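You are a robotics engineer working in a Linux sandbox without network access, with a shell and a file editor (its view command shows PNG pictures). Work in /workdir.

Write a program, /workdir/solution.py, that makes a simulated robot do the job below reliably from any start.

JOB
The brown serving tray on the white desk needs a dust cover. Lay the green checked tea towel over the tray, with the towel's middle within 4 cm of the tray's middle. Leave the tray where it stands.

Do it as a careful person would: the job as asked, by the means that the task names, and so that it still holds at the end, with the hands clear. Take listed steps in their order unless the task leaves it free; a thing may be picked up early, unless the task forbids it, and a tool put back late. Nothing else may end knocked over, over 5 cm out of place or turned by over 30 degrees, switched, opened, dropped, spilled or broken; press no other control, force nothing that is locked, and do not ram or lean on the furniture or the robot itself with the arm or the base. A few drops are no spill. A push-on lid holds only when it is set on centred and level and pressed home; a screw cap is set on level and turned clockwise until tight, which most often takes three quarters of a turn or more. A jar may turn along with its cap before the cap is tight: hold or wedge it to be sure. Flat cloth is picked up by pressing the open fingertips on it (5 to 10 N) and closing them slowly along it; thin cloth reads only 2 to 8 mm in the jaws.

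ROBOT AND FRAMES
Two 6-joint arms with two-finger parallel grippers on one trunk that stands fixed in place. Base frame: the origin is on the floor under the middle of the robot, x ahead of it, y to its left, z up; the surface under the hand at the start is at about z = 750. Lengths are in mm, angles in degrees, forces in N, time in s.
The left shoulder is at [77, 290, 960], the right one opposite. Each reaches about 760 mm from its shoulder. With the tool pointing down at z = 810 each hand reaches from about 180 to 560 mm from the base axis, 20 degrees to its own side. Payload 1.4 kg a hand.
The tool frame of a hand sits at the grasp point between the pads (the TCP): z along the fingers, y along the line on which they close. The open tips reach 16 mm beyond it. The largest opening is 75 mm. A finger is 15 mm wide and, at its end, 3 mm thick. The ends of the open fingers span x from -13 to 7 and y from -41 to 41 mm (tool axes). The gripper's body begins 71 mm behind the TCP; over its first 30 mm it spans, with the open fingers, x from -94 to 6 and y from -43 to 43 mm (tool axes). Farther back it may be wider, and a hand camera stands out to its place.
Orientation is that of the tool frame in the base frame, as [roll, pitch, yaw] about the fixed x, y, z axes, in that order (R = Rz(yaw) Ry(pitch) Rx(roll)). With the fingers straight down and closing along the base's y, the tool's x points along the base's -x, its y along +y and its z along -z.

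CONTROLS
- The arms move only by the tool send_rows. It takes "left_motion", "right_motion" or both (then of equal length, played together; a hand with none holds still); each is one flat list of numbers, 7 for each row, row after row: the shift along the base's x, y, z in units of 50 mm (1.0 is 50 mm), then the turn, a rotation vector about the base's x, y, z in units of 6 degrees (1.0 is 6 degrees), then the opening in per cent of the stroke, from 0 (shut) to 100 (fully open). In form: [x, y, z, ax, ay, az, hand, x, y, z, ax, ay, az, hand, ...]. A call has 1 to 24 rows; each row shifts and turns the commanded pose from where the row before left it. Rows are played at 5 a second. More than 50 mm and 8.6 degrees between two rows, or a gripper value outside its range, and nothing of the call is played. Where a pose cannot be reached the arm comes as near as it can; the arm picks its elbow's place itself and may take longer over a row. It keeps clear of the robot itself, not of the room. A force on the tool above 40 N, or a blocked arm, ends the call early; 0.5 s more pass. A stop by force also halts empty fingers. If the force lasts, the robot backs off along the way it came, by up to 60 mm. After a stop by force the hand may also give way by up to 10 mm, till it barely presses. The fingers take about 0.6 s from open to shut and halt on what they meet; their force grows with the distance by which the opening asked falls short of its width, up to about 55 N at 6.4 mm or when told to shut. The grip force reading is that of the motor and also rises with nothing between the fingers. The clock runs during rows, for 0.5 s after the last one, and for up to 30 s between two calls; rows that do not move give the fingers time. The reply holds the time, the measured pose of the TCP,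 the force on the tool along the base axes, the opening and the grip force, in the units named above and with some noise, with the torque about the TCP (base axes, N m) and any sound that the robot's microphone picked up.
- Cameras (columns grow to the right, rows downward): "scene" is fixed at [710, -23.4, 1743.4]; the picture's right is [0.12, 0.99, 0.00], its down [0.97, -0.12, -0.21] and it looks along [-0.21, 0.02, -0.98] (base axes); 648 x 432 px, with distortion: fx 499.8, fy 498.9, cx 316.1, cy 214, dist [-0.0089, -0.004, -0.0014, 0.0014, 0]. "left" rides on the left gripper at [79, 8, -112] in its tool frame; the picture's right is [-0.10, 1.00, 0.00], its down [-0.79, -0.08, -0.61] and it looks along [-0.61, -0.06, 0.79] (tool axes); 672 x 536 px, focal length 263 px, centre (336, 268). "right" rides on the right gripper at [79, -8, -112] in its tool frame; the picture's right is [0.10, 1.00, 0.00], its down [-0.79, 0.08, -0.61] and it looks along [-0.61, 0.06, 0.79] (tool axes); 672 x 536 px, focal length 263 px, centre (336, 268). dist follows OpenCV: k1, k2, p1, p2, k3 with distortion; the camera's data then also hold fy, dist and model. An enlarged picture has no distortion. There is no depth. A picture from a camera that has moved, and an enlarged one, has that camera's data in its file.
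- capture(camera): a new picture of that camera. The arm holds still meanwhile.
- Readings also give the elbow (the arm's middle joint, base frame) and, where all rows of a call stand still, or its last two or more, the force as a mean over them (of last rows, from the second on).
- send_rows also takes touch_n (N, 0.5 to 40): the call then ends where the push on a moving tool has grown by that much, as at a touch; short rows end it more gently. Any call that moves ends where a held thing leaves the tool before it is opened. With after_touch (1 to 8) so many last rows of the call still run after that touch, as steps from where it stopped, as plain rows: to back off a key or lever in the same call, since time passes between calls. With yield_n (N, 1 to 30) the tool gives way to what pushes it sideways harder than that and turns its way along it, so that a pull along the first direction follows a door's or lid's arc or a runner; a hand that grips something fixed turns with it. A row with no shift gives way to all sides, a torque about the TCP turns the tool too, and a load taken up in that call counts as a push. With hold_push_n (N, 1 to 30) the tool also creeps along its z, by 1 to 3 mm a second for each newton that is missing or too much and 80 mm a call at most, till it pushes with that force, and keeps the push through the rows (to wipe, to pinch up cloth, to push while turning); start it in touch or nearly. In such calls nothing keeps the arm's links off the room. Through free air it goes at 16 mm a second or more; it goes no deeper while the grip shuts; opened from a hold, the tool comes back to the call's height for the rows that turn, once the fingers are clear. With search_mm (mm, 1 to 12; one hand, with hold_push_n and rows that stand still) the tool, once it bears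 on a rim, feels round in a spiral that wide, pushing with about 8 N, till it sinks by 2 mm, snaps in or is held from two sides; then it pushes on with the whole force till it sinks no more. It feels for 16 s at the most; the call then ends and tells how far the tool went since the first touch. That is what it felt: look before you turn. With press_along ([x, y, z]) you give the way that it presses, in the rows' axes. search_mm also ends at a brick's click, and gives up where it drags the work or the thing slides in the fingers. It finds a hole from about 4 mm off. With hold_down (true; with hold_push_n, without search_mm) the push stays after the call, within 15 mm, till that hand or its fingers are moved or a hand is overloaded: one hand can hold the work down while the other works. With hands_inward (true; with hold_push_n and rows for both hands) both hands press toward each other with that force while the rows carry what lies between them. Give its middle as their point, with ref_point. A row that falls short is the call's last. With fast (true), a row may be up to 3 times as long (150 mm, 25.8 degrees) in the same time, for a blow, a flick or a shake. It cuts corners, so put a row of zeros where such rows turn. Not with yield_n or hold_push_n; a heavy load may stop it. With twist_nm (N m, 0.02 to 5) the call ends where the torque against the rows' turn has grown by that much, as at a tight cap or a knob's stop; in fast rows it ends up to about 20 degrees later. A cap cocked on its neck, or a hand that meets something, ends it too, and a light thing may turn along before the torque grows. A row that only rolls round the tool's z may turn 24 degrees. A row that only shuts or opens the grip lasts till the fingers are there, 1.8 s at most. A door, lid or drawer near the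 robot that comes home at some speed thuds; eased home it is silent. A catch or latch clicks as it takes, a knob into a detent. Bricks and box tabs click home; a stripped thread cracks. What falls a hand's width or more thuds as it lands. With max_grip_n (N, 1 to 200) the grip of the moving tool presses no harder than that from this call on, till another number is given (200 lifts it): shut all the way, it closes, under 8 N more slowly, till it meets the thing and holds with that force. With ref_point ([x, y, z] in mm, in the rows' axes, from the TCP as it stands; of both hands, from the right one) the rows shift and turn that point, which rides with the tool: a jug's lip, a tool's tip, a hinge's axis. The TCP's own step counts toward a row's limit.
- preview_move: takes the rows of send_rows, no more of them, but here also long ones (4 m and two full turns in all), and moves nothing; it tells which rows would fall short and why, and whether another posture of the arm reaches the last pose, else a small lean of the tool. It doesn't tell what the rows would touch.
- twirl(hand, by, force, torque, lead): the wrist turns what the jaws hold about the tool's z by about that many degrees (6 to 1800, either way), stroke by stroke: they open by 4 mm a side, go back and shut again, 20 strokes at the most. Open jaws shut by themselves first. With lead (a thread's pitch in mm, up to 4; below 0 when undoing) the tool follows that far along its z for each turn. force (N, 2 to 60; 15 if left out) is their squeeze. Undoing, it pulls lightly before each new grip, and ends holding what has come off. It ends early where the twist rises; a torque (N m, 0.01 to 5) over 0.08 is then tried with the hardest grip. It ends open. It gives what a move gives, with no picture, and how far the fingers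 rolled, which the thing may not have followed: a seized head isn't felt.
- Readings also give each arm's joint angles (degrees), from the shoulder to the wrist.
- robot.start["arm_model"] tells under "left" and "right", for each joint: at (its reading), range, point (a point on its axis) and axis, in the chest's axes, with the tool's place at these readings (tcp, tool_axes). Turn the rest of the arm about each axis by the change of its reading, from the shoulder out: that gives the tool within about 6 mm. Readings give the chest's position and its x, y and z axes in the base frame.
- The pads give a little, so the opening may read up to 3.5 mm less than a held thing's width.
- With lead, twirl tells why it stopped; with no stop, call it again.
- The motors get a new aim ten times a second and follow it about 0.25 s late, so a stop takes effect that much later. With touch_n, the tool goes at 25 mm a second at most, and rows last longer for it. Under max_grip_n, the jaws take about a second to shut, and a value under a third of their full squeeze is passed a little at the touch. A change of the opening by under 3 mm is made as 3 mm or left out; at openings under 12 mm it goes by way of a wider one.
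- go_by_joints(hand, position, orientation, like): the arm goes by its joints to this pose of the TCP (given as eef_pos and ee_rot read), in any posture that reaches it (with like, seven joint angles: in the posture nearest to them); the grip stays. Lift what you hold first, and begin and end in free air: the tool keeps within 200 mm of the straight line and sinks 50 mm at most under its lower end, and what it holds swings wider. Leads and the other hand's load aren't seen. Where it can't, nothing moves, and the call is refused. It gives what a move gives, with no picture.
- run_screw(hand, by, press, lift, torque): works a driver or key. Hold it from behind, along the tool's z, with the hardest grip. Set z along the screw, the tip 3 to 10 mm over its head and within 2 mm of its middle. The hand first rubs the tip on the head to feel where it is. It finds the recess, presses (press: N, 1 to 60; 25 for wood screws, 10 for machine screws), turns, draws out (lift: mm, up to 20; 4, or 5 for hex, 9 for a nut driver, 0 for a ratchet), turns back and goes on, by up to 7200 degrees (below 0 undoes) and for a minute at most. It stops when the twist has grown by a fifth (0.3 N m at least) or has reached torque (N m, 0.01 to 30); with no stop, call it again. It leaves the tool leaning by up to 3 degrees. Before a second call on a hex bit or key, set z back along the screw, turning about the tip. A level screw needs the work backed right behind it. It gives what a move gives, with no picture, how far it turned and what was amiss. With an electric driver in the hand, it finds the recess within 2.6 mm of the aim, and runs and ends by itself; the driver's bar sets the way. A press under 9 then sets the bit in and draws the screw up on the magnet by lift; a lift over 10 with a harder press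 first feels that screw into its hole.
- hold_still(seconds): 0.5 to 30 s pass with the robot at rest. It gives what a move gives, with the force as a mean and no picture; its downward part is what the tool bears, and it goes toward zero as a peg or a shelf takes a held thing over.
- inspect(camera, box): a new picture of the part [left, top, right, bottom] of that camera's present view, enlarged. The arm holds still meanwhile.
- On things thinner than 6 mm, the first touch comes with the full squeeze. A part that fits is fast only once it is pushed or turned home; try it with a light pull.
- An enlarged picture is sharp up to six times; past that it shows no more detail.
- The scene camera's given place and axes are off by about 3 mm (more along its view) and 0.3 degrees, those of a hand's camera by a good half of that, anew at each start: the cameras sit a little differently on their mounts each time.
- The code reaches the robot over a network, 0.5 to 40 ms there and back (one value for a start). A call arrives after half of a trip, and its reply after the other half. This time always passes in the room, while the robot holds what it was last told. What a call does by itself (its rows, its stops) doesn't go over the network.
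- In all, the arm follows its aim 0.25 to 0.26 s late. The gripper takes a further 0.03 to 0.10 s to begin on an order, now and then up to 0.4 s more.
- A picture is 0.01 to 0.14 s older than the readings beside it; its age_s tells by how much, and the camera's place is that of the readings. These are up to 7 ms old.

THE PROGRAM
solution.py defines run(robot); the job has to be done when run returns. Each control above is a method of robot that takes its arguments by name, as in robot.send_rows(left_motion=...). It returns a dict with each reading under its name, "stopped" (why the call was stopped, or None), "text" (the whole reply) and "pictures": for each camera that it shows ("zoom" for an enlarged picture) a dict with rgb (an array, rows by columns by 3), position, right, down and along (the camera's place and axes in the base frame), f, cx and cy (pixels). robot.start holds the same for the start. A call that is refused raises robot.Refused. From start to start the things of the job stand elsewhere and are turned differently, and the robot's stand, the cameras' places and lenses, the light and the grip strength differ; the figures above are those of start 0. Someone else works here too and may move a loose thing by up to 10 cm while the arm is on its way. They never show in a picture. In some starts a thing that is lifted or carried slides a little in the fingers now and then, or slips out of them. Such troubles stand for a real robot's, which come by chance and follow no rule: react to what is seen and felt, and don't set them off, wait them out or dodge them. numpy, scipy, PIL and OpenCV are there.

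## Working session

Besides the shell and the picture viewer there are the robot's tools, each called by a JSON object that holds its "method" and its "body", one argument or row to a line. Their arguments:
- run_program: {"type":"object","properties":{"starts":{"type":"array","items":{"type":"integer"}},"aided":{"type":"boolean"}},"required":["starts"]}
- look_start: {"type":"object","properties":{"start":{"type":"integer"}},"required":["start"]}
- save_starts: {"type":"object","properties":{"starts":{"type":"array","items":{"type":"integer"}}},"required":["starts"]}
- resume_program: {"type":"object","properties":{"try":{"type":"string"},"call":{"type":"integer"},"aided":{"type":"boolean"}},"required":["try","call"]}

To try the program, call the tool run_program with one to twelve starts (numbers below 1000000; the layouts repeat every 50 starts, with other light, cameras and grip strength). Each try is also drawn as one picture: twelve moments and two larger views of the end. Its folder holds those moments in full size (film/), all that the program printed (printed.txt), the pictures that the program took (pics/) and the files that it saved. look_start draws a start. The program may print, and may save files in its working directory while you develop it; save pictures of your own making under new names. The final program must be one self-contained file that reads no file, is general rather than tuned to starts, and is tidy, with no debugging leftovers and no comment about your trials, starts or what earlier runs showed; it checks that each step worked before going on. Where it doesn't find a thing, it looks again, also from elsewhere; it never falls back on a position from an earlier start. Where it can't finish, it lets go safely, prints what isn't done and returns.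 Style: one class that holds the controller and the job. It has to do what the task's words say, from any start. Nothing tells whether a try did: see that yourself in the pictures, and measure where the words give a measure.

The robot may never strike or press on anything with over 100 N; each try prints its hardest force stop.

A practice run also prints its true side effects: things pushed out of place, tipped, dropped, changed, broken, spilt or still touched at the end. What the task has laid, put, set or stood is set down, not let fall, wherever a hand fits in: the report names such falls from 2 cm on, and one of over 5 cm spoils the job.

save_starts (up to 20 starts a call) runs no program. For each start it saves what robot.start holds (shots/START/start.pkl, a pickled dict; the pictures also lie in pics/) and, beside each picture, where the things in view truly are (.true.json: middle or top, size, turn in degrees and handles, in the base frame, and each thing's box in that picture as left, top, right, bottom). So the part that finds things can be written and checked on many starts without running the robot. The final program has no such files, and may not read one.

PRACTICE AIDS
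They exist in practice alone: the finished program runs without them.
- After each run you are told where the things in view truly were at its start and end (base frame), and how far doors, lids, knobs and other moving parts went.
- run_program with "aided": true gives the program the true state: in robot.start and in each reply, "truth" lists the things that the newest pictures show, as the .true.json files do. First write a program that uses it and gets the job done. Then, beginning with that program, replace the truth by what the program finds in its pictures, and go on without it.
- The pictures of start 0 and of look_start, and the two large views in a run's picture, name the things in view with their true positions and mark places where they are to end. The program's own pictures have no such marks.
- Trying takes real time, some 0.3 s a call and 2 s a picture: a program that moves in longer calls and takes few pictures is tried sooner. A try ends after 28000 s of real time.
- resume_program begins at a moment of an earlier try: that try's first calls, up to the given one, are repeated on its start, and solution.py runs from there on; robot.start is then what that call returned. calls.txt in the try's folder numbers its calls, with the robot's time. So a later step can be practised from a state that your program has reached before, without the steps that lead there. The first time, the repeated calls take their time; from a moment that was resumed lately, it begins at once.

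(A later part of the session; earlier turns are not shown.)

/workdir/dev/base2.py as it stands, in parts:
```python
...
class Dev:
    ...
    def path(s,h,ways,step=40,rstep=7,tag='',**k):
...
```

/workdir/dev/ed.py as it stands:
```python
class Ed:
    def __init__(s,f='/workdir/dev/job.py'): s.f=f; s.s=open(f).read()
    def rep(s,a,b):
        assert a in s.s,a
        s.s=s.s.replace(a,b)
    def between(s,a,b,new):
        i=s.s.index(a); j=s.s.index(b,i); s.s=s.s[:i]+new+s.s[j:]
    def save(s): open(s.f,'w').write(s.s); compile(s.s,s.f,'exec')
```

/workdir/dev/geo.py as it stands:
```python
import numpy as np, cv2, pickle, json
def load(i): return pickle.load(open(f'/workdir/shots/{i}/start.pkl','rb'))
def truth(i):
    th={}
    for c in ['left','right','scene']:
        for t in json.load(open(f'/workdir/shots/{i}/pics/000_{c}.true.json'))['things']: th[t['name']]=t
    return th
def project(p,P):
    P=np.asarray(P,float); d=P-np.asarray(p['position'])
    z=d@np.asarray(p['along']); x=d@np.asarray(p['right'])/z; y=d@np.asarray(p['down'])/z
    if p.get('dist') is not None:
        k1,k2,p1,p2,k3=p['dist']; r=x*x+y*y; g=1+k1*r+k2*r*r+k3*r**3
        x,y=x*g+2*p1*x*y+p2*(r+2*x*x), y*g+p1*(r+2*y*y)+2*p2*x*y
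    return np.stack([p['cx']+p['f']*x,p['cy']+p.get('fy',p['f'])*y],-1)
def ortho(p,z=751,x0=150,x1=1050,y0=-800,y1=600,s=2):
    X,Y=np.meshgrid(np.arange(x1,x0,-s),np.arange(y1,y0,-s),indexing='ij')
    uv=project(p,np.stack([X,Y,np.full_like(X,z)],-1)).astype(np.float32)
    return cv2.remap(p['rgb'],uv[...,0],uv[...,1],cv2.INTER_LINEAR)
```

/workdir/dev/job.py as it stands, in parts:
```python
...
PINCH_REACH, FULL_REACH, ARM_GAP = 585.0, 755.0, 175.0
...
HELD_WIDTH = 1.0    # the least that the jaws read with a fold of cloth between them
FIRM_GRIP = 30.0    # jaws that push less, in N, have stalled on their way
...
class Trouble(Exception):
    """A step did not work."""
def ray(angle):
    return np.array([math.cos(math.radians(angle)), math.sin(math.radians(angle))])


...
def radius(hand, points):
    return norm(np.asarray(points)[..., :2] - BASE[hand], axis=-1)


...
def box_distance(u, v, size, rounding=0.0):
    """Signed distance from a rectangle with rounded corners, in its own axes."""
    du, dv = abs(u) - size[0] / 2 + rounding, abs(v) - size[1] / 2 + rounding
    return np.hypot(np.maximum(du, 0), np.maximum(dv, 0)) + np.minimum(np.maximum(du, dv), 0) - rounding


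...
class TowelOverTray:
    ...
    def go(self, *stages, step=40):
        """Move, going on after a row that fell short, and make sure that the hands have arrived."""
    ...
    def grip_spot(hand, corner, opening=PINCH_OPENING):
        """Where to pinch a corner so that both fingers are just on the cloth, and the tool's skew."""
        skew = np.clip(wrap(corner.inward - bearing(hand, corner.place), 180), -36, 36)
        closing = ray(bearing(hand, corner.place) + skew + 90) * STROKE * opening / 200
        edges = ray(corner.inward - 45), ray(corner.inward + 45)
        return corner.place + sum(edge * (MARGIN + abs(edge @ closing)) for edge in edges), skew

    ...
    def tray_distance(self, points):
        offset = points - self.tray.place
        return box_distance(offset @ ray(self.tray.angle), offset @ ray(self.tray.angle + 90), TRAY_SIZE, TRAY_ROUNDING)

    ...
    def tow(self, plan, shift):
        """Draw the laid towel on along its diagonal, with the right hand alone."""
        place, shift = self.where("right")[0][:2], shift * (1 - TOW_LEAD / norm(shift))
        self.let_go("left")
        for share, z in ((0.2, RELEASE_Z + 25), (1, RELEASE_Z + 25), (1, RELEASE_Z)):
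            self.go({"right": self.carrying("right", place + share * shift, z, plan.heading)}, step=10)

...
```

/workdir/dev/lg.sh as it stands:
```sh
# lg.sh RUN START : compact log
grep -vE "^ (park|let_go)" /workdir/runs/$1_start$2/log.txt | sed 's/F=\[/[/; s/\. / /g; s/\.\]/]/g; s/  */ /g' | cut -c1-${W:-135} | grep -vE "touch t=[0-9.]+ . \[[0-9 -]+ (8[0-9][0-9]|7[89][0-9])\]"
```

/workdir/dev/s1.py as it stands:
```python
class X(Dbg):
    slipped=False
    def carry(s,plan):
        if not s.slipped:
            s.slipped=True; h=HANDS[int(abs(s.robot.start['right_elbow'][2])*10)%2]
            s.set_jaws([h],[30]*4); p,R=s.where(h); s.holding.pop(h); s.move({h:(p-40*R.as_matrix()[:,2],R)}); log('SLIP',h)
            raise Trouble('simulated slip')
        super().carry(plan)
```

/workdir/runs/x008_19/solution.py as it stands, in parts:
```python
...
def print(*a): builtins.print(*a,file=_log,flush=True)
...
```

{"method": "run_program", "body": {
  "starts": [417,419,429,430,431,432,433,434,435,436],
  "aided": true
}}

```text
start 417: the program ran to its end; ended at 420 s after 205 calls; force stops 0; side effects: none; picture: runs/045_start417/film.png
truly, at the start (base frame, mm): tea towel middle [600.0, 221.0, 751.0], its own corners [[387.0, 357.0, 752.0], [400.0, 62.0, 751.0], [816.0, 85.0, 754.0], [798.0, 381.0, 752.0]], 99% lying open; tray top [473.0, -154.0, 754.0], turned -26.0 degrees; serving tray middle [473.0, -154.0, 761.0], turned -26.0 degrees; sponge middle [441.0, -500.0, 766.0]
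truly, at the end (base frame, mm): tea towel middle [476.0, -170.0, 760.0], its own corners [[714.0, -214.0, 753.0], [527.0, -396.0, 767.0], [284.0, -154.0, 697.0], [414.0, 65.0, 751.0]], 80% lying open; tray top [473.0, -154.0, 754.0], turned -26.0 degrees; sponge middle [441.0, -500.0, 766.0]; serving tray middle [473.0, -154.0, 761.0], turned -26.0 degrees
Setback: simulated slip.
Setback: the towel's middle is 27 mm from the tray's and 67% of the tray is covered.
Done: the towel's middle is 11 mm from the tray's and 100% of the tray is covered.

start 419: the program ran to its end; ended at 602 s after 344 calls; force stops 0; side effects: none; picture: runs/045_start419/film.png
truly, at the start (base frame, mm): tea towel middle [550.0, 171.0, 751.0], its own corners [[337.0, 307.0, 752.0], [350.0, 12.0, 751.0], [766.0, 35.0, 754.0], [748.0, 332.0, 752.0]], 99% lying open; tray top [693.0, -185.0, 754.0], turned -17.0 degrees
truly, at the end (base frame, mm): tea towel middle [774.0, -165.0, 769.0], its own corners [[742.0, -255.0, 758.0], [817.0, -291.0, 772.0], [652.0, -52.0, 764.0], [779.0, 53.0, 761.0]], 35% lying open; tray top [691.0, -200.0, 754.0], turned -24.0 degrees; sponge middle [526.0, -550.0, 766.0]
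Setback: simulated slip.
Setback: the towel's middle is 46 mm from the tray's and 79% of the tray is covered.
Setback: a corner of the towel could not be pinched up.
Setback: a corner of the towel is out of reach.
Setback: the towel's middle is 105 mm from the tray's and 38% of the tray is covered.
Setback: no corner of the towel lies free and within reach.
Not done: the towel does not lie over the tray as asked.

start 429: the program ran to its end; ended at 204 s after 100 calls; force stops 0; side effects: none; picture: runs/045_start429/film.png
truly, at the start (base frame, mm): tea towel middle [550.0, 171.0, 751.0], its own corners [[337.0, 307.0, 752.0], [350.0, 12.0, 751.0], [766.0, 35.0, 754.0], [748.0, 332.0, 752.0]], 99% lying open; tray top [536.0, -218.0, 754.0], turned -76.0 degrees; serving tray middle [536.0, -218.0, 761.0], turned -76.0 degrees; sponge middle [348.0, -550.0, 766.0]
truly, at the end (base frame, mm): tea towel middle [541.0, -232.0, 763.0], its own corners [[671.0, -410.0, 751.0], [473.0, -453.0, 752.0], [377.0, -52.0, 751.0], [582.0, -35.0, 760.0]], 69% lying open; tray top [536.0, -218.0, 754.0], turned -76.0 degrees; sponge middle [348.0, -550.0, 766.0]; serving tray middle [536.0, -218.0, 761.0], turned -76.0 degrees
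Setback: simulated slip.
Done: the towel's middle is 7 mm from the tray's and 94% of the tray is covered.

start 430: the program ran to its end; ended at 243 s after 133 calls; force stops 0; side effects: none; picture: runs/045_start430/film.png
truly, at the start (base frame, mm): tea towel middle [550.0, 271.0, 751.0], its own corners [[337.0, 407.0, 752.0], [350.0, 112.0, 751.0], [766.0, 135.0, 754.0], [748.0, 432.0, 752.0]], 99% lying open; tray top [491.0, -260.0, 754.0], turned -92.0 degrees; serving tray middle [491.0, -260.0, 761.0], turned -92.0 degrees
truly, at the end (base frame, mm): tea towel middle [500.0, -262.0, 759.0], its own corners [[626.0, -120.0, 758.0], [636.0, -383.0, 754.0], [313.0, -420.0, 753.0], [298.0, -128.0, 751.0]], 85% lying open; tray top [491.0, -260.0, 754.0], turned -92.0 degrees; sponge middle [450.0, -563.0, 766.0]; serving tray middle [491.0, -260.0, 761.0], turned -92.0 degrees
Setback: simulated slip.
Done: the towel's middle is 5 mm from the tray's and 97% of the tray is covered.

start 431: the program ran to its end; ended at 206 s after 111 calls; force stops 0; side effects: none; picture: runs/045_start431/film.png
truly, at the start (base frame, mm): tea towel middle [550.0, 221.0, 751.0], its own corners [[337.0, 357.0, 752.0], [350.0, 62.0, 751.0], [766.0, 85.0, 754.0], [748.0, 382.0, 752.0]], 99% lying open; tray top [536.0, -150.0, 754.0], turned -40.0 degrees; serving tray middle [536.0, -150.0, 761.0], turned -40.0 degrees
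truly, at the end (base frame, mm): tea towel middle [543.0, -154.0, 764.0], its own corners [[722.0, -247.0, 755.0], [634.0, -366.0, 758.0], [300.0, -127.0, 752.0], [445.0, 27.0, 766.0]], 70% lying open; tray top [536.0, -150.0, 754.0], turned -40.0 degrees; sponge middle [500.0, -500.0, 766.0]
Setback: simulated slip.
Done: the towel's middle is 4 mm from the tray's and 96% of the tray is covered.

start 432: the program ran to its end; ended at 658 s after 347 calls; force stops 0; side effects: none; picture: runs/045_start432/film.png
truly, at the start (base frame, mm): tea towel middle [600.0, 171.0, 751.0], its own corners [[387.0, 307.0, 752.0], [400.0, 12.0, 751.0], [816.0, 35.0, 754.0], [798.0, 331.0, 752.0]], 99% lying open; tray top [527.0, -449.0, 754.0], turned -169.0 degrees; serving tray middle [527.0, -449.0, 761.0], turned -169.0 degrees
truly, at the end (base frame, mm): tea towel middle [504.0, -421.0, 761.0], its own corners [[469.0, -574.0, 753.0], [597.0, -588.0, 752.0], [525.0, -223.0, 751.0], [368.0, -260.0, 756.0]], 63% lying open; tray top [487.0, -456.0, 754.0], turned -173.0 degrees; serving tray middle [487.0, -456.0, 761.0], turned -173.0 degrees
truly, parts that move: lower desk drawer slides from 0 (shut) to 270 (open) mm: 0 at the start, 0 to 0 on the way, 0 at the end
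Setback: simulated slip.
Setback: the towel's middle is 35 mm from the tray's and 66% of the tray is covered.
Setback: the towel's middle is 27 mm from the tray's and 81% of the tray is covered.
Setback: the towel's middle is 40 mm from the tray's and 79% of the tray is covered.
Setback: a corner of the towel is out of reach.
Setback: a corner of the towel is out of reach.
Not done: the towel does not lie over the tray as asked.

start 433: the program ran to its end; ended at 230 s after 114 calls; force stops 0; side effects: none; picture: runs/045_start433/film.png
truly, at the start (base frame, mm): tea towel middle [550.0, 171.0, 751.0], its own corners [[337.0, 307.0, 752.0], [350.0, 12.0, 751.0], [766.0, 35.0, 754.0], [748.0, 332.0, 752.0]], 99% lying open; tray top [503.0, -244.0, 754.0], turned -95.0 degrees; serving tray middle [503.0, -244.0, 761.0], turned -95.0 degrees
truly, at the end (base frame, mm): tea towel middle [528.0, -242.0, 761.0], its own corners [[603.0, -88.0, 763.0], [655.0, -365.0, 765.0], [353.0, -407.0, 754.0], [336.0, -120.0, 751.0]], 74% lying open; tray top [503.0, -244.0, 754.0], turned -95.0 degrees; sponge middle [396.0, -550.0, 766.0]; serving tray middle [503.0, -244.0, 761.0], turned -95.0 degrees
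Setback: simulated slip.
Done: the towel's middle is 13 mm from the tray's and 94% of the tray is covered.

start 434: the program ran to its end; ended at 267 s after 130 calls; force stops 0; side effects: none; picture: runs/045_start434/film.png
truly, at the start (base frame, mm): tea towel middle [600.0, 271.0, 751.0], its own corners [[387.0, 407.0, 752.0], [400.0, 112.0, 751.0], [816.0, 135.0, 754.0], [798.0, 431.0, 752.0]], 99% lying open; tray top [482.0, -251.0, 754.0], turned 160.0 degrees; serving tray middle [482.0, -251.0, 761.0], turned 160.0 degrees
truly, at the end (base frame, mm): tea towel middle [503.0, -256.0, 762.0], its own corners [[549.0, -474.0, 754.0], [660.0, -350.0, 751.0], [504.0, -17.0, 755.0], [293.0, -207.0, 736.0]], 73% lying open; tray top [482.0, -251.0, 754.0], turned 160.0 degrees; sponge middle [500.0, -584.0, 766.0]; serving tray middle [482.0, -251.0, 761.0], turned 160.0 degrees
Setback: simulated slip.
Done: the towel's middle is 6 mm from the tray's and 93% of the tray is covered.

start 435: the program ran to its end; ended at 168 s after 85 calls; force stops 0; side effects: none; picture: runs/045_start435/film.png
truly, at the start (base frame, mm): tea towel middle [550.0, 171.0, 751.0], its own corners [[337.0, 307.0, 752.0], [350.0, 12.0, 751.0], [766.0, 35.0, 754.0], [748.0, 332.0, 752.0]], 99% lying open; tray top [435.0, -228.0, 754.0], turned -133.0 degrees; serving tray middle [435.0, -228.0, 761.0], turned -133.0 degrees; sponge middle [415.0, -550.0, 766.0]
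truly, at the end (base frame, mm): tea towel middle [444.0, -224.0, 763.0], its own corners [[231.0, -154.0, 735.0], [282.0, -374.0, 751.0], [666.0, -314.0, 756.0], [593.0, -33.0, 755.0]], 83% lying open; tray top [435.0, -228.0, 754.0], turned -133.0 degrees; sponge middle [415.0, -550.0, 766.0]; serving tray middle [435.0, -228.0, 761.0], turned -133.0 degrees
Setback: simulated slip.
Done: the towel's middle is 10 mm from the tray's and 100% of the tray is covered.

start 436: the program ran to its end; ended at 532 s after 290 calls; force stops 0; side effects: tray was pushed out of place; picture: runs/045_start436/film.png
truly, at the start (base frame, mm): tea towel middle [600.0, 271.0, 751.0], its own corners [[387.0, 407.0, 752.0], [400.0, 112.0, 751.0], [816.0, 135.0, 754.0], [798.0, 431.0, 752.0]], 99% lying open; tray top [561.0, -315.0, 754.0], turned 175.0 degrees; serving tray middle [561.0, -315.0, 761.0], turned 175.0 degrees; sponge middle [500.0, -494.0, 766.0]
truly, at the end (base frame, mm): tea towel middle [453.0, -128.0, 768.0], its own corners [[456.0, 87.0, 769.0], [514.0, -28.0, 762.0], [389.0, -254.0, 755.0], [480.0, -222.0, 765.0]], 31% lying open; tray top [443.0, -80.0, 754.0], turned -56.0 degrees; sponge middle [500.0, -494.0, 766.0]
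Setback: simulated slip.
Setback: the towel's middle is 38 mm from the tray's and 49% of the tray is covered.
Setback: no corner of the towel lies free and within reach.
Setback: the towel's middle is 44 mm from the tray's and 57% of the tray is covered.
Setback: no corner of the towel lies free and within reach.
Setback: no corner of the towel lies free and within reach.
Not done: the towel does not lie over the tray as asked.
```

```bash
cd /workdir; cp dev/job.py dev/job_v9.py; for s in 436 432; do bash dev/lg.sh 045 $s | awk '/SLIP/{f=1} f' | grep -E "TROUBLE|SHUT|TRAYM|HELD|RESULT|^ trail|^ hang.* r " | cut -c1-125 | head -24; echo; done
```

```text
TROUBLE simulated slip
 trail t=112.7 r [ 457 -238 805] err=[5 2 5] [-6 -2 1] w=2.2 gf=54.8 tilt=15 J7=-74
SHUT t=128.2 l [420 105 770] [ 1 1 10] w=1.9 gf=54.7 tilt=23 J7=-36
 hang t=133.1 r [ 440 -239 1046] err=[-0 -1 -8] [5 1 2] w=2.2 gf=55.2 tilt=39 J7=-64
SHUT t=168.0 l [512 239 769] [ 2 0 11] w=1.9 gf=55.0 tilt=23 J7=-5
 hang t=174.2 r [ 442 -120 1047] err=[ 2 -4 -7] [6 2 2] w=2.2 gf=55.2 tilt=39 J7=-14
HELD seen [-105 46] cov 0.59 spr 0.68 true [-49 67] |83| open 0.42 al/ac 24,43 L-1 n40 run280 tow50
HELD seen [-70 94] cov 0.60 spr 0.63 true [-15 120] |121| open 0.39 al/ac -32,-11 L-1 n50 run220 tow111
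HELD seen [-7 -7] cov 0.59 spr 0.65 true [45 22] |50| open 0.39 al/ac -55,-19 L-1 n25 run180 tow0
RESULT seen [30 23] cov 0.49 spr 0.40 true [46 22] |51| open 0.4 al/ac -56,-20 L-1 n25 run180 tow0
TROUBLE the towel's middle is 38 mm from the tray's and 49% of the tray is covered
TROUBLE no corner of the towel lies free and within reach
SHUT t=283.9 r [ 513 -213 780] [0 2 4] w=13.3 gf=52.1 tilt=24 J7=28
 trail t=302.8 r [ 450 -229 803] err=[-2 11 3] [-8 -3 -0] w=2.8 gf=54.5 tilt=11 J7=-26
SHUT t=317.4 l [592 112 770] [ 4 -1 10] w=2.5 gf=54.9 tilt=25 J7=-36
 hang t=322.2 r [ 446 -237 1052] err=[ 6 3 -2] [3 2 0] w=2.8 gf=54.8 tilt=40 J7=-44
SHUT t=357.3 l [560 226 770] [ 2 -0 10] w=2.2 gf=55.4 tilt=25 J7=-7
 hang t=363.5 r [ 444 -123 1050] err=[ 4 -2 -4] [6 3 4] w=2.8 gf=55.0 tilt=39 J7=-2
TRAYMOVED [ 487.5 -170 ] -70.0 True
HELD seen [-95 67] cov 0.56 spr 0.62 true [-37 18] |41| open 0.38 al/ac 33,24 L-1 n10 run335 tow0
HELD seen [ 18 -52] cov 0.70 spr 0.60 true [ 46 -25] |52| open 0.39 al/ac -31,-42 L-1 n25 run280 tow0
HELD seen [ 15 -10] cov 0.67 spr 0.57 true [36 8] |37| open 0.4 al/ac -37,2 L-1 n10 run320 tow0
RESULT seen [17 40] cov 0.57 spr 0.41 true [34 12] |36| open 0.42 al/ac -36,6 L-1 n10 run320 tow0
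TROUBLE the towel's middle is 44 mm from the tray's and 57% of the tray is covered

TROUBLE simulated slip
 trail t=151.8 r [ 449 -238 805] err=[2 2 5] [-3 -0 3] w=2.2 gf=51.8 tilt=15 J7=-73
SHUT t=162.6 l [440 99 771] [ 0 1 10] w=1.5 gf=51.7 tilt=22 J7=-36
 hang t=167.5 r [ 440 -240 1046] err=[ 0 1 -8] [ 2 1 -1] w=2.2 gf=51.6 tilt=38 J7=-69
SHUT t=200.3 l [625 319 770] [ 4 0 10] w=3.1 gf=52.0 tilt=26 J7=-36
 hang t=206.8 r [ 443 -114 1044] err=[ 3 -4 -10] [6 4 4] w=2.2 gf=52.5 tilt=39 J7=-39
HELD seen [-3 6] cov 0.75 spr 0.63 true [19 62] |65| open 0.49 al/ac 59,10 L1 n5 run330 tow61
HELD seen [2 3] cov 0.73 spr 0.59 true [28 50] |57| open 0.46 al/ac 36,44 L1 n10 run285 tow0
HELD seen [ 0 -4] cov 0.72 spr 0.60 true [24 47] |53| open 0.47 al/ac 32,42 L1 n10 run280 tow0
RESULT seen [19 30] cov 0.66 spr 0.47 true [21 48] |52| open 0.47 al/ac 29,44 L1 n10 run280 tow0
TROUBLE the towel's middle is 35 mm from the tray's and 66% of the tray is covered
SHUT t=330.6 r [ 401 -530 776] [ 0 0 11] w=2.2 gf=52.3 tilt=24 J7=-36
 trail t=351.7 r [ 450 -245 811] err=[ 3 -5 11] [-7 -0 1] w=2.0 gf=51.8 tilt=16 J7=-55
SHUT t=365.3 l [433 70 773] [ 1 -2 11] w=1.8 gf=52.1 tilt=24 J7=36
 hang t=370.2 r [ 440 -247 1046] err=[-0 3 -8] [ 2 0 -0] w=2.0 gf=51.9 tilt=39 J7=-48
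SHUT t=401.3 l [506 224 771] [-1 1 10] w=1.8 gf=51.8 tilt=24 J7=-3
 hang t=407.6 r [ 442 -122 1046] err=[ 2 -4 -8] [ 1 2 -1] w=2.2 gf=52.4 tilt=39 J7=2
TRAYMOVED [ 510 -460] 10.0 True
HELD seen [ 6 19] cov 0.83 spr 0.74 true [12 24] |27| open 0.71 al/ac 36,-8 L1 n10 run260 tow36
HELD seen [ 6 20] cov 0.84 spr 0.75 true [11 24] |26| open 0.72 al/ac 10,2 L1 n10 run260 tow0
RESULT seen [ 5 26] cov 0.81 spr 0.71 true [10 23] |25| open 0.72 al/ac 9,1 L1 n10 run260 tow0
TROUBLE the towel's middle is 27 mm from the tray's and 81% of the tray is covered
SHUT t=504.3 r [ 388 -628 773] [ 1 -1 11] w=2.2 gf=52.2 tilt=23 J7=-35
 trail t=526.2 r [ 446 -243 811] err=[-1 -3 11] [-5 -0 1] w=2.2 gf=52.4 tilt=15 J7=-13
```

View /workdir/runs/045_start436/film.png

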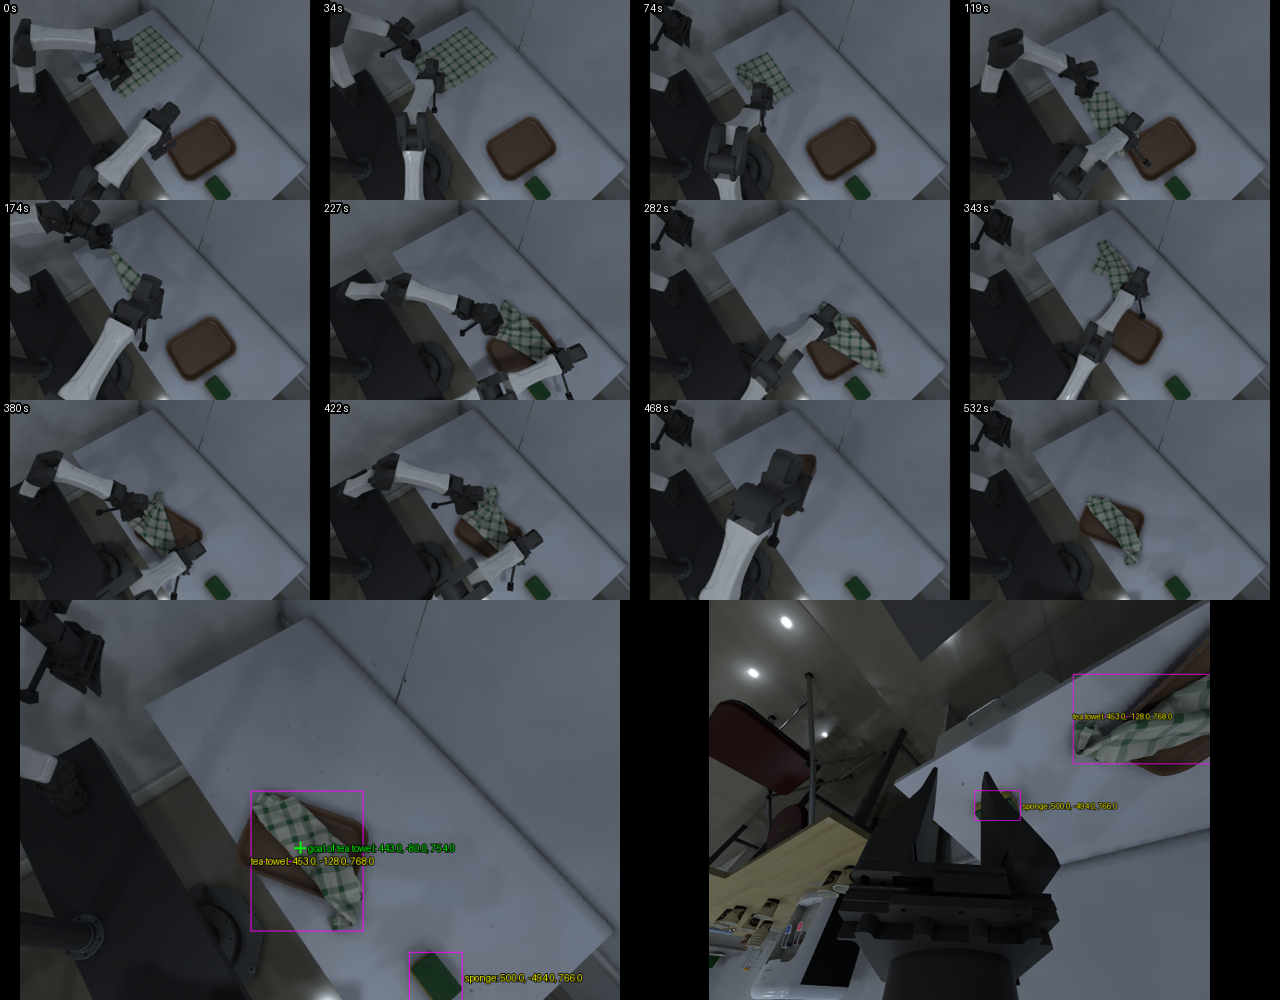

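```bash
cd /workdir; cat runs/0{28,29,30,32,36,41}_*/log.txt | grep ^HELD | grep -o "spr [0-9.]*" | cut -c5- | sort -n | head -20 | tr '\n' ' '; echo;  cat runs/04[45]_*/log.txt | grep ^HELD | grep -o -E "spr [0-9.]*|open [0-9.]*" | paste - - | awk '{print $2"/"$4}' | sort -n | tr '\n' ' '
cat > dev/p10.py <<'EOF'
import sys; sys.path.insert(0,'dev')
from ed import Ed
e=Ed()
e.rep("HELD_WIDTH = 1.0    # the least that the jaws read with a fold of cloth between them","FOLD_WIDTHS = (1.0, 8.0)  # what the jaws read with a fold of cloth between them")
e.rep('''        return self.state[hand + "_width"] > HELD_WIDTH and self.state[hand + "_finger_force"] > FIRM_GRIP
''','''        width, force = self.state[hand + "_width"], self.state[hand + "_finger_force"]
        return FOLD_WIDTHS[0] < width < FOLD_WIDTHS[1] and force > FIRM_GRIP
''')
e.rep('''    def depth(self):''','''    def pinchable(self, hand, corner, stretch):
        """Whether a corner lies on the desk, clear of the tray, and at most so much beyond the usual reach."""
        spot = self.grip_spot(hand, corner)[0]
        return radius(hand, spot) < PINCH_REACH + stretch and spot[0] > self.front and self.tray_distance(spot) > 30

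    def depth(self):''')
e.rep('''            if radius(hand, self.grip_spot(hand, corner)[0]) > PINCH_REACH + 35:
                raise Trouble("a corner of the towel is out of reach")''','''            if not self.pinchable(hand, corner, 35):
                raise Trouble("a corner of the towel lies where it cannot be pinched")''')
e.between("        options = [(hand, corner) for hand in hands","        if not options:\n            raise Trouble(\"no corner",'''        options = [(hand, c) for hand in hands for c in corners if c and self.pinchable(hand, c, 20)]
''')
e.rep("((17, 0.74), (22, 0.66), (math.inf, 0))","((17, 0.74), (22, 0.7), (math.inf, 0.66))")
e.rep('''            self.go(*reversed(stages), step=25)
        if tow.any():''','''            self.go(*reversed(stages), step=25)
        else:
            raise Trouble("the towel does not open out")
        if tow.any():''')
e.save()
EOF
python3 dev/p10.py; grep -n "HELD_WIDTH" dev/job.py; cat runs/0{36,41}_*/log.txt | grep -E "^corner" | wc -l
```

```text
0.54 0.55 0.55 0.72 0.74 0.75 0.75 0.75 0.76 0.76 0.76 0.76 0.76 0.78 0.78 0.78 0.79 0.79 0.79 0.79 
0.57/0.31 0.57/0.4 0.59/0.46 0.60/0.39 0.60/0.47 0.62/0.38 0.62/0.49 0.63/0.39 0.63/0.49 0.64/0.55 0.65/0.39 0.65/0.49 0.65/0.49 0.66/0.26 0.67/0.28 0.68/0.42 0.68/0.55 0.69/0.59 0.70/0.56 0.72/0.56 0.72/0.72 0.73/0.62 0.74/0.68 0.74/0.68 0.74/0.71 0.75/0.63 0.75/0.64 0.75/0.66 0.75/0.69 0.75/0.69 0.75/0.72 0.76/0.69 0.76/0.72 0.76/0.73 0.77/0.69 0.77/0.73 0.78/0.73 0.79/0.73 0.79/0.75 0.79/0.76 0.80/0.73 0.81/0.81 0.81/0.82 0.82/0.82 0.84/0.86 0.84/0.87 0.86/0.71 0.88/0.83 63
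```

```bash
cd /workdir; cat > dev/p11.py <<'EOF'
import sys; sys.path.insert(0,'dev')
from ed import Ed
e=Ed()
e.between("    def pinchable(","    def depth(self)",'''    def pinchable(self, hand, corner, leeway=0):
        """Whether a corner lies on the desk, within reach and clear of the tray."""
        spot = self.grip_spot(hand, corner)[0]
        slack = min(spot[0] - self.front, PINCH_REACH + 20 - radius(hand, spot), self.tray_distance(spot) - 35)
        return slack + leeway > 0

''')
e.rep("self.pinchable(hand, corner, 35)","self.pinchable(hand, corner, leeway=15)")
e.rep("self.pinchable(hand, c, 20)","self.pinchable(hand, c)")
e.rep("((17, 0.74), (22, 0.7), (math.inf, 0.66))","((17, 0.74), (22, 0.72), (math.inf, 0.69))")
e.save()
EOF
python3 dev/p11.py; cat dev/job.py dev/dbg.py dev/s1.py > solution.py; python3 - <<'EOF'
import sys; sys.path.insert(0,'dev')
from geo import truth
import job, numpy as np
g=[]
for n in range(50):
    t=truth(n); tr=t.get('tray') or t.get('serving tray'); tw=t.get('tea towel')
    if not tr or not tw: continue
    C=np.array(tw['own_corners'])[:,:2]; P=np.linspace(C[1],C[2],50)-np.array(tr['top'][:2]); a=[v for k,v in tr.items() if 'yaw' in k or 'turn' in k][0]
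    g.append((round(job.box_distance(P@job.ray(a),P@job.ray(a+90),job.TRAY_SIZE,45).min()),n))
print(sorted(g)[:10])
EOF
```

```text
[(25, 38), (28, 8), (28, 15), (35, 2), (37, 25), (46, 5), (52, 1), (56, 43), (58, 9), (61, 7)]
```

{"method": "run_program", "body": {
  "starts": [419,432,436,437,438,439,440,441,442,443],
  "aided": true
}}

```text
start 419: the program ran to its end; ended at 555 s after 276 calls; force stops 0; side effects: none; picture: runs/046_start419/film.png
truly, at the start (base frame, mm): tea towel middle [550.0, 171.0, 751.0], its own corners [[337.0, 307.0, 752.0], [350.0, 12.0, 751.0], [766.0, 35.0, 754.0], [748.0, 332.0, 752.0]], 99% lying open; tray top [693.0, -185.0, 754.0], turned -17.0 degrees
truly, at the end (base frame, mm): tea towel middle [711.0, -161.0, 761.0], its own corners [[783.0, -350.0, 768.0], [615.0, -364.0, 762.0], [566.0, 29.0, 755.0], [716.0, 15.0, 773.0]], 69% lying open; tray top [693.0, -185.0, 754.0], turned -17.0 degrees; sponge middle [526.0, -550.0, 766.0]
Setback: simulated slip.
Setback: the towel does not open out.
Setback: no corner of the towel lies free and within reach.
Setback: the towel does not open out.
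Setback: the towel's middle is 30 mm from the tray's and 83% of the tray is covered.
Setback: a corner of the towel lies where it cannot be pinched.
Not done: the towel does not lie over the tray as asked.

start 432: the program ran to its end; ended at 687 s after 342 calls; force stops 0; side effects: none; picture: runs/046_start432/film.png
truly, at the start (base frame, mm): tea towel middle [600.0, 171.0, 751.0], its own corners [[387.0, 307.0, 752.0], [400.0, 12.0, 751.0], [816.0, 35.0, 754.0], [798.0, 331.0, 752.0]], 99% lying open; tray top [527.0, -449.0, 754.0], turned -169.0 degrees; serving tray middle [527.0, -449.0, 761.0], turned -169.0 degrees
truly, at the end (base frame, mm): tea towel middle [528.0, -416.0, 763.0], its own corners [[446.0, -629.0, 751.0], [600.0, -580.0, 751.0], [541.0, -237.0, 751.0], [416.0, -245.0, 757.0]], 60% lying open; tray top [527.0, -448.0, 754.0], turned -169.0 degrees; serving tray middle [527.0, -448.0, 761.0], turned -169.0 degrees
Setback: simulated slip.
Setback: the towel does not open out.
Setback: the towel does not open out.
Setback: the towel's middle is 35 mm from the tray's and 82% of the tray is covered.
Setback: the towel's middle is 29 mm from the tray's and 74% of the tray is covered.
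Setback: a corner of the towel lies where it cannot be pinched.
Not done: the towel does not lie over the tray as asked.

start 436: the program ran to its end; ended at 294 s after 144 calls; force stops 0; side effects: none; picture: runs/046_start436/film.png
truly, at the start (base frame, mm): tea towel middle [600.0, 271.0, 751.0], its own corners [[387.0, 407.0, 752.0], [400.0, 112.0, 751.0], [816.0, 135.0, 754.0], [798.0, 431.0, 752.0]], 99% lying open; tray top [561.0, -315.0, 754.0], turned 175.0 degrees; serving tray middle [561.0, -315.0, 761.0], turned 175.0 degrees; sponge middle [500.0, -494.0, 766.0]
truly, at the end (base frame, mm): tea towel middle [567.0, -306.0, 764.0], its own corners [[672.0, -204.0, 758.0], [709.0, -448.0, 762.0], [372.0, -446.0, 754.0], [381.0, -156.0, 752.0]], 74% lying open; tray top [561.0, -315.0, 754.0], turned 175.0 degrees; sponge middle [500.0, -494.0, 766.0]; serving tray middle [561.0, -315.0, 761.0], turned 175.0 degrees
Setback: simulated slip.
Done: the towel's middle is 11 mm from the tray's and 99% of the tray is covered.

start 437: the program ran to its end; ended at 620 s after 280 calls; force stops 0; side effects: none; picture: runs/046_start437/film.png
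truly, at the start (base frame, mm): tea towel middle [550.0, 271.0, 751.0], its own corners [[337.0, 407.0, 752.0], [350.0, 112.0, 751.0], [766.0, 135.0, 754.0], [748.0, 432.0, 752.0]], 99% lying open; tray top [689.0, -138.0, 754.0], turned -71.0 degrees; sponge middle [499.0, -450.0, 766.0]; serving tray middle [689.0, -138.0, 761.0], turned -71.0 degrees
truly, at the end (base frame, mm): tea towel middle [400.0, -172.0, 765.0], its own corners [[446.0, -221.0, 752.0], [460.0, -265.0, 751.0], [339.0, -55.0, 760.0], [445.0, -10.0, 760.0]], 25% lying open; tray top [689.0, -138.0, 754.0], turned -71.0 degrees; sponge middle [499.0, -450.0, 766.0]
Setback: simulated slip.
Setback: an arm did not get where it was sent.
Setback: no corner of the towel lies free and within reach.
Setback: the hands do not hold the corners that were meant.
Setback: the towel does not open out.
Setback: the hands do not hold the corners that were meant.
Not done: the towel does not lie over the tray as asked.

start 438: the program ran to its end; ended at 606 s after 295 calls; force stops 0; side effects: none; picture: runs/046_start438/film.png
truly, at the start (base frame, mm): tea towel middle [600.0, 221.0, 751.0], its own corners [[387.0, 357.0, 752.0], [400.0, 62.0, 751.0], [816.0, 85.0, 754.0], [798.0, 381.0, 752.0]], 99% lying open; tray top [434.0, -116.0, 754.0], turned -82.0 degrees; serving tray middle [434.0, -116.0, 761.0], turned -82.0 degrees; sponge middle [359.0, -500.0, 766.0]
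truly, at the end (base frame, mm): tea towel middle [482.0, -202.0, 776.0], its own corners [[487.0, -238.0, 784.0], [437.0, -261.0, 763.0], [469.0, -18.0, 757.0], [505.0, -93.0, 760.0]], 22% lying open; tray top [434.0, -114.0, 754.0], turned -82.0 degrees; sponge middle [359.0, -500.0, 766.0]; serving tray middle [434.0, -114.0, 761.0], turned -82.0 degrees
truly, parts that move: lower desk drawer slides from 0 (shut) to 270 (open) mm: 0 at the start, 0 to 0 on the way, 0 at the end
Setback: simulated slip.
Setback: the towel's middle is 404 mm from the tray's and 30% of the tray is covered.
Setback: the towel's middle is 24 mm from the tray's and 63% of the tray is covered.
Setback: no corner of the towel lies free and within reach.
Setback: no corner of the towel lies free and within reach.
Setback: no corner of the towel lies free and within reach.
Not done: the towel does not lie over the tray as asked.

start 439: the program ran to its end; ended at 187 s after 85 calls; force stops 0; side effects: none; picture: runs/046_start439/film.png
truly, at the start (base frame, mm): tea towel middle [500.0, 271.0, 751.0], its own corners [[287.0, 407.0, 752.0], [300.0, 112.0, 751.0], [716.0, 135.0, 754.0], [698.0, 432.0, 752.0]], 99% lying open; tray top [498.0, -202.0, 754.0], turned -3.0 degrees; serving tray middle [498.0, -202.0, 761.0], turned -3.0 degrees; sponge middle [540.0, -450.0, 766.0]
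truly, at the end (base frame, mm): tea towel middle [516.0, -177.0, 762.0], its own corners [[650.0, -165.0, 777.0], [536.0, -396.0, 769.0], [290.0, -162.0, 755.0], [514.0, 11.0, 752.0]], 67% lying open; tray top [498.0, -202.0, 754.0], turned -3.0 degrees; sponge middle [540.0, -450.0, 766.0]; serving tray middle [498.0, -202.0, 761.0], turned -3.0 degrees
Setback: simulated slip.
Done: the towel's middle is 20 mm from the tray's and 89% of the tray is covered.

start 440: the program ran to its end; ended at 277 s after 159 calls; force stops 0; side effects: none; picture: runs/046_start440/film.png
truly, at the start (base frame, mm): tea towel middle [500.0, 271.0, 751.0], its own corners [[287.0, 407.0, 752.0], [300.0, 112.0, 751.0], [716.0, 135.0, 754.0], [698.0, 432.0, 752.0]], 99% lying open; tray top [596.0, -178.0, 754.0], turned -32.0 degrees; serving tray middle [596.0, -178.0, 761.0], turned -32.0 degrees; sponge middle [400.0, -409.0, 766.0]
truly, at the end (base frame, mm): tea towel middle [620.0, -195.0, 766.0], its own corners [[524.0, -303.0, 752.0], [793.0, -365.0, 753.0], [535.0, -72.0, 782.0], [496.0, -56.0, 777.0]], 40% lying open; tray top [596.0, -178.0, 754.0], turned -32.0 degrees; sponge middle [400.0, -409.0, 766.0]
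Setback: simulated slip.
Setback: the towel's middle is 89 mm from the tray's and 65% of the tray is covered.
Setback: no corner of the towel lies free and within reach.
Setback: no corner of the towel lies free and within reach.
Setback: no corner of the towel lies free and within reach.
Setback: no corner of the towel lies free and within reach.
Not done: the towel does not lie over the tray as asked.

start 441: the program ran to its end; ended at 470 s after 210 calls; force stops 0; side effects: none; picture: runs/046_start441/film.png
truly, at the start (base frame, mm): tea towel middle [500.0, 221.0, 751.0], its own corners [[287.0, 357.0, 752.0], [300.0, 62.0, 751.0], [716.0, 85.0, 754.0], [698.0, 382.0, 752.0]], 99% lying open; tray top [608.0, -194.0, 754.0], turned -141.0 degrees; serving tray middle [608.0, -194.0, 761.0], turned -141.0 degrees
truly, at the end (base frame, mm): tea towel middle [371.0, 356.0, 768.0], its own corners [[341.0, 325.0, 752.0], [325.0, 227.0, 751.0], [341.0, 433.0, 780.0], [339.0, 432.0, 766.0]], 21% lying open; tray top [608.0, -194.0, 754.0], turned -141.0 degrees; sponge middle [444.0, -500.0, 766.0]
Setback: simulated slip.
Setback: the towel does not open out.
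Setback: no corner of the towel lies free and within reach.
Setback: no corner of the towel lies free and within reach.
Setback: no corner of the towel lies free and within reach.
Setback: no corner of the towel lies free and within reach.
Not done: the towel does not lie over the tray as asked.

start 442: the program ran to its end; ended at 163 s after 82 calls; force stops 0; side effects: none; picture: runs/046_start442/film.png
truly, at the start (base frame, mm): tea towel middle [550.0, 171.0, 751.0], its own corners [[337.0, 307.0, 752.0], [350.0, 12.0, 751.0], [766.0, 35.0, 754.0], [748.0, 332.0, 752.0]], 99% lying open; tray top [477.0, -237.0, 754.0], turned 20.0 degrees; serving tray middle [477.0, -237.0, 761.0], turned 20.0 degrees
truly, at the end (base frame, mm): tea towel middle [500.0, -228.0, 761.0], its own corners [[523.0, 11.0, 754.0], [656.0, -124.0, 779.0], [462.0, -427.0, 776.0], [273.0, -305.0, 752.0]], 76% lying open; tray top [477.0, -237.0, 754.0], turned 20.0 degrees; sponge middle [450.0, -592.0, 766.0]; serving tray middle [477.0, -237.0, 761.0], turned 20.0 degrees
Setback: simulated slip.
Done: the towel's middle is 17 mm from the tray's and 93% of the tray is covered.

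start 443: the program ran to its end; ended at 811 s after 376 calls; force stops 0; side effects: none; picture: runs/046_start443/film.png
truly, at the start (base frame, mm): tea towel middle [550.0, 271.0, 751.0], its own corners [[337.0, 407.0, 752.0], [350.0, 112.0, 751.0], [766.0, 135.0, 754.0], [748.0, 432.0, 752.0]], 99% lying open; tray top [644.0, -94.0, 754.0], turned -114.0 degrees; serving tray middle [644.0, -94.0, 761.0], turned -114.0 degrees
truly, at the end (base frame, mm): tea towel middle [417.0, 250.0, 759.0], its own corners [[472.0, 20.0, 756.0], [343.0, 169.0, 764.0], [343.0, 375.0, 757.0], [402.0, 389.0, 751.0]], 36% lying open; tray top [644.0, -94.0, 754.0], turned -114.0 degrees; sponge middle [590.0, -450.0, 766.0]
Setback: simulated slip.
Setback: the towel does not open out.
Setback: an arm did not get where it was sent.
Setback: an arm did not get where it was sent.
Setback: the hands do not hold the corners that were meant.
Setback: the towel does not open out.
Not done: the towel does not lie over the tray as asked.
```

```bash
cd /workdir; cp dev/job.py dev/job_v10.py; python3 dev/after.py 046 > /dev/null; cp pics/m.png pics/m1.png; python3 dev/after.py 046 " unfold" >/dev/null; for s in 419 432 436 437 438 439 440 441 442 443; do echo -n "$s "; bash dev/lg.sh 046 $s | awk '/SLIP/{f=1} f' | grep -E "SLIP|SHUT.*gf=[345]|^ hang.* r |HELD|TROUBLE" | grep -v "w=0.0\|simulated" | head -6 | sed -E 's/t=[0-9.]+ //; s/(SHUT . \[[^]]*\]).*(w=[0-9.]+).*/\1 \2/; s/ hang r \[[^]]*\] err=(\[[^]]*\]).*/hang \1/; s/HELD.*(open [0-9.]+).*/\1/' | tr '\n' ';'; echo; done
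```

```text
419 SLIP right;SHUT r [353 60 761] w=2.4;hang [-2 4 1];SHUT l [475 174 764] w=2.4;hang [ 2 3 -3];open 0.4;
432 SLIP left;SHUT l [480 108 772] w=1.5;hang [ 0 1 -8];SHUT l [609 376 770] w=1.8;hang [ 1 -4 -8];open 0.39;
436 SLIP left;SHUT l [439 101 771] w=1.9;hang [-1 0 -6];SHUT l [494 73 772] w=2.8;hang [ 6 -7 1];open 0.71;
437 SLIP left;SHUT l [356 93 770] w=2.8;hang [-3 4 -5];SHUT l [551 269 768] w=3.2;hang [-2 -4 -8];open 0.28;
438 SLIP left;SHUT l [394 131 767] w=2.9;hang [ 1 -1 -12];SHUT l [590 256 766] w=2.2;hang [ 1 -5 -7];open 0.34;
439 SLIP left;SHUT l [349 79 767] w=1.9;hang [-1 3 -2];hang [-1 -2 -7];open 0.66;open 0.66;
440 SLIP left;SHUT l [306 122 768] w=2.4;hang [-2 2 -3];SHUT l [457 255 769] w=2.4;hang [ -2 -2 -10];open 0.35;
441 SLIP left;SHUT l [300 82 770] w=3.0;hang [-2 4 -4];SHUT l [501 247 769] w=4.2;hang [-3 -3 -8];open 0.39;
442 SLIP right;SHUT r [485 78 770] w=2.3;hang [0 3 5];SHUT l [463 244 762] w=2.3;hang [ 3 -2 -7];open 0.72;
443 SLIP left;SHUT l [325 92 773] w=2.6;hang [-2 4 -4];SHUT l [618 318 772] w=2.6;hang [ 1 -3 -9];open 0.39;
```

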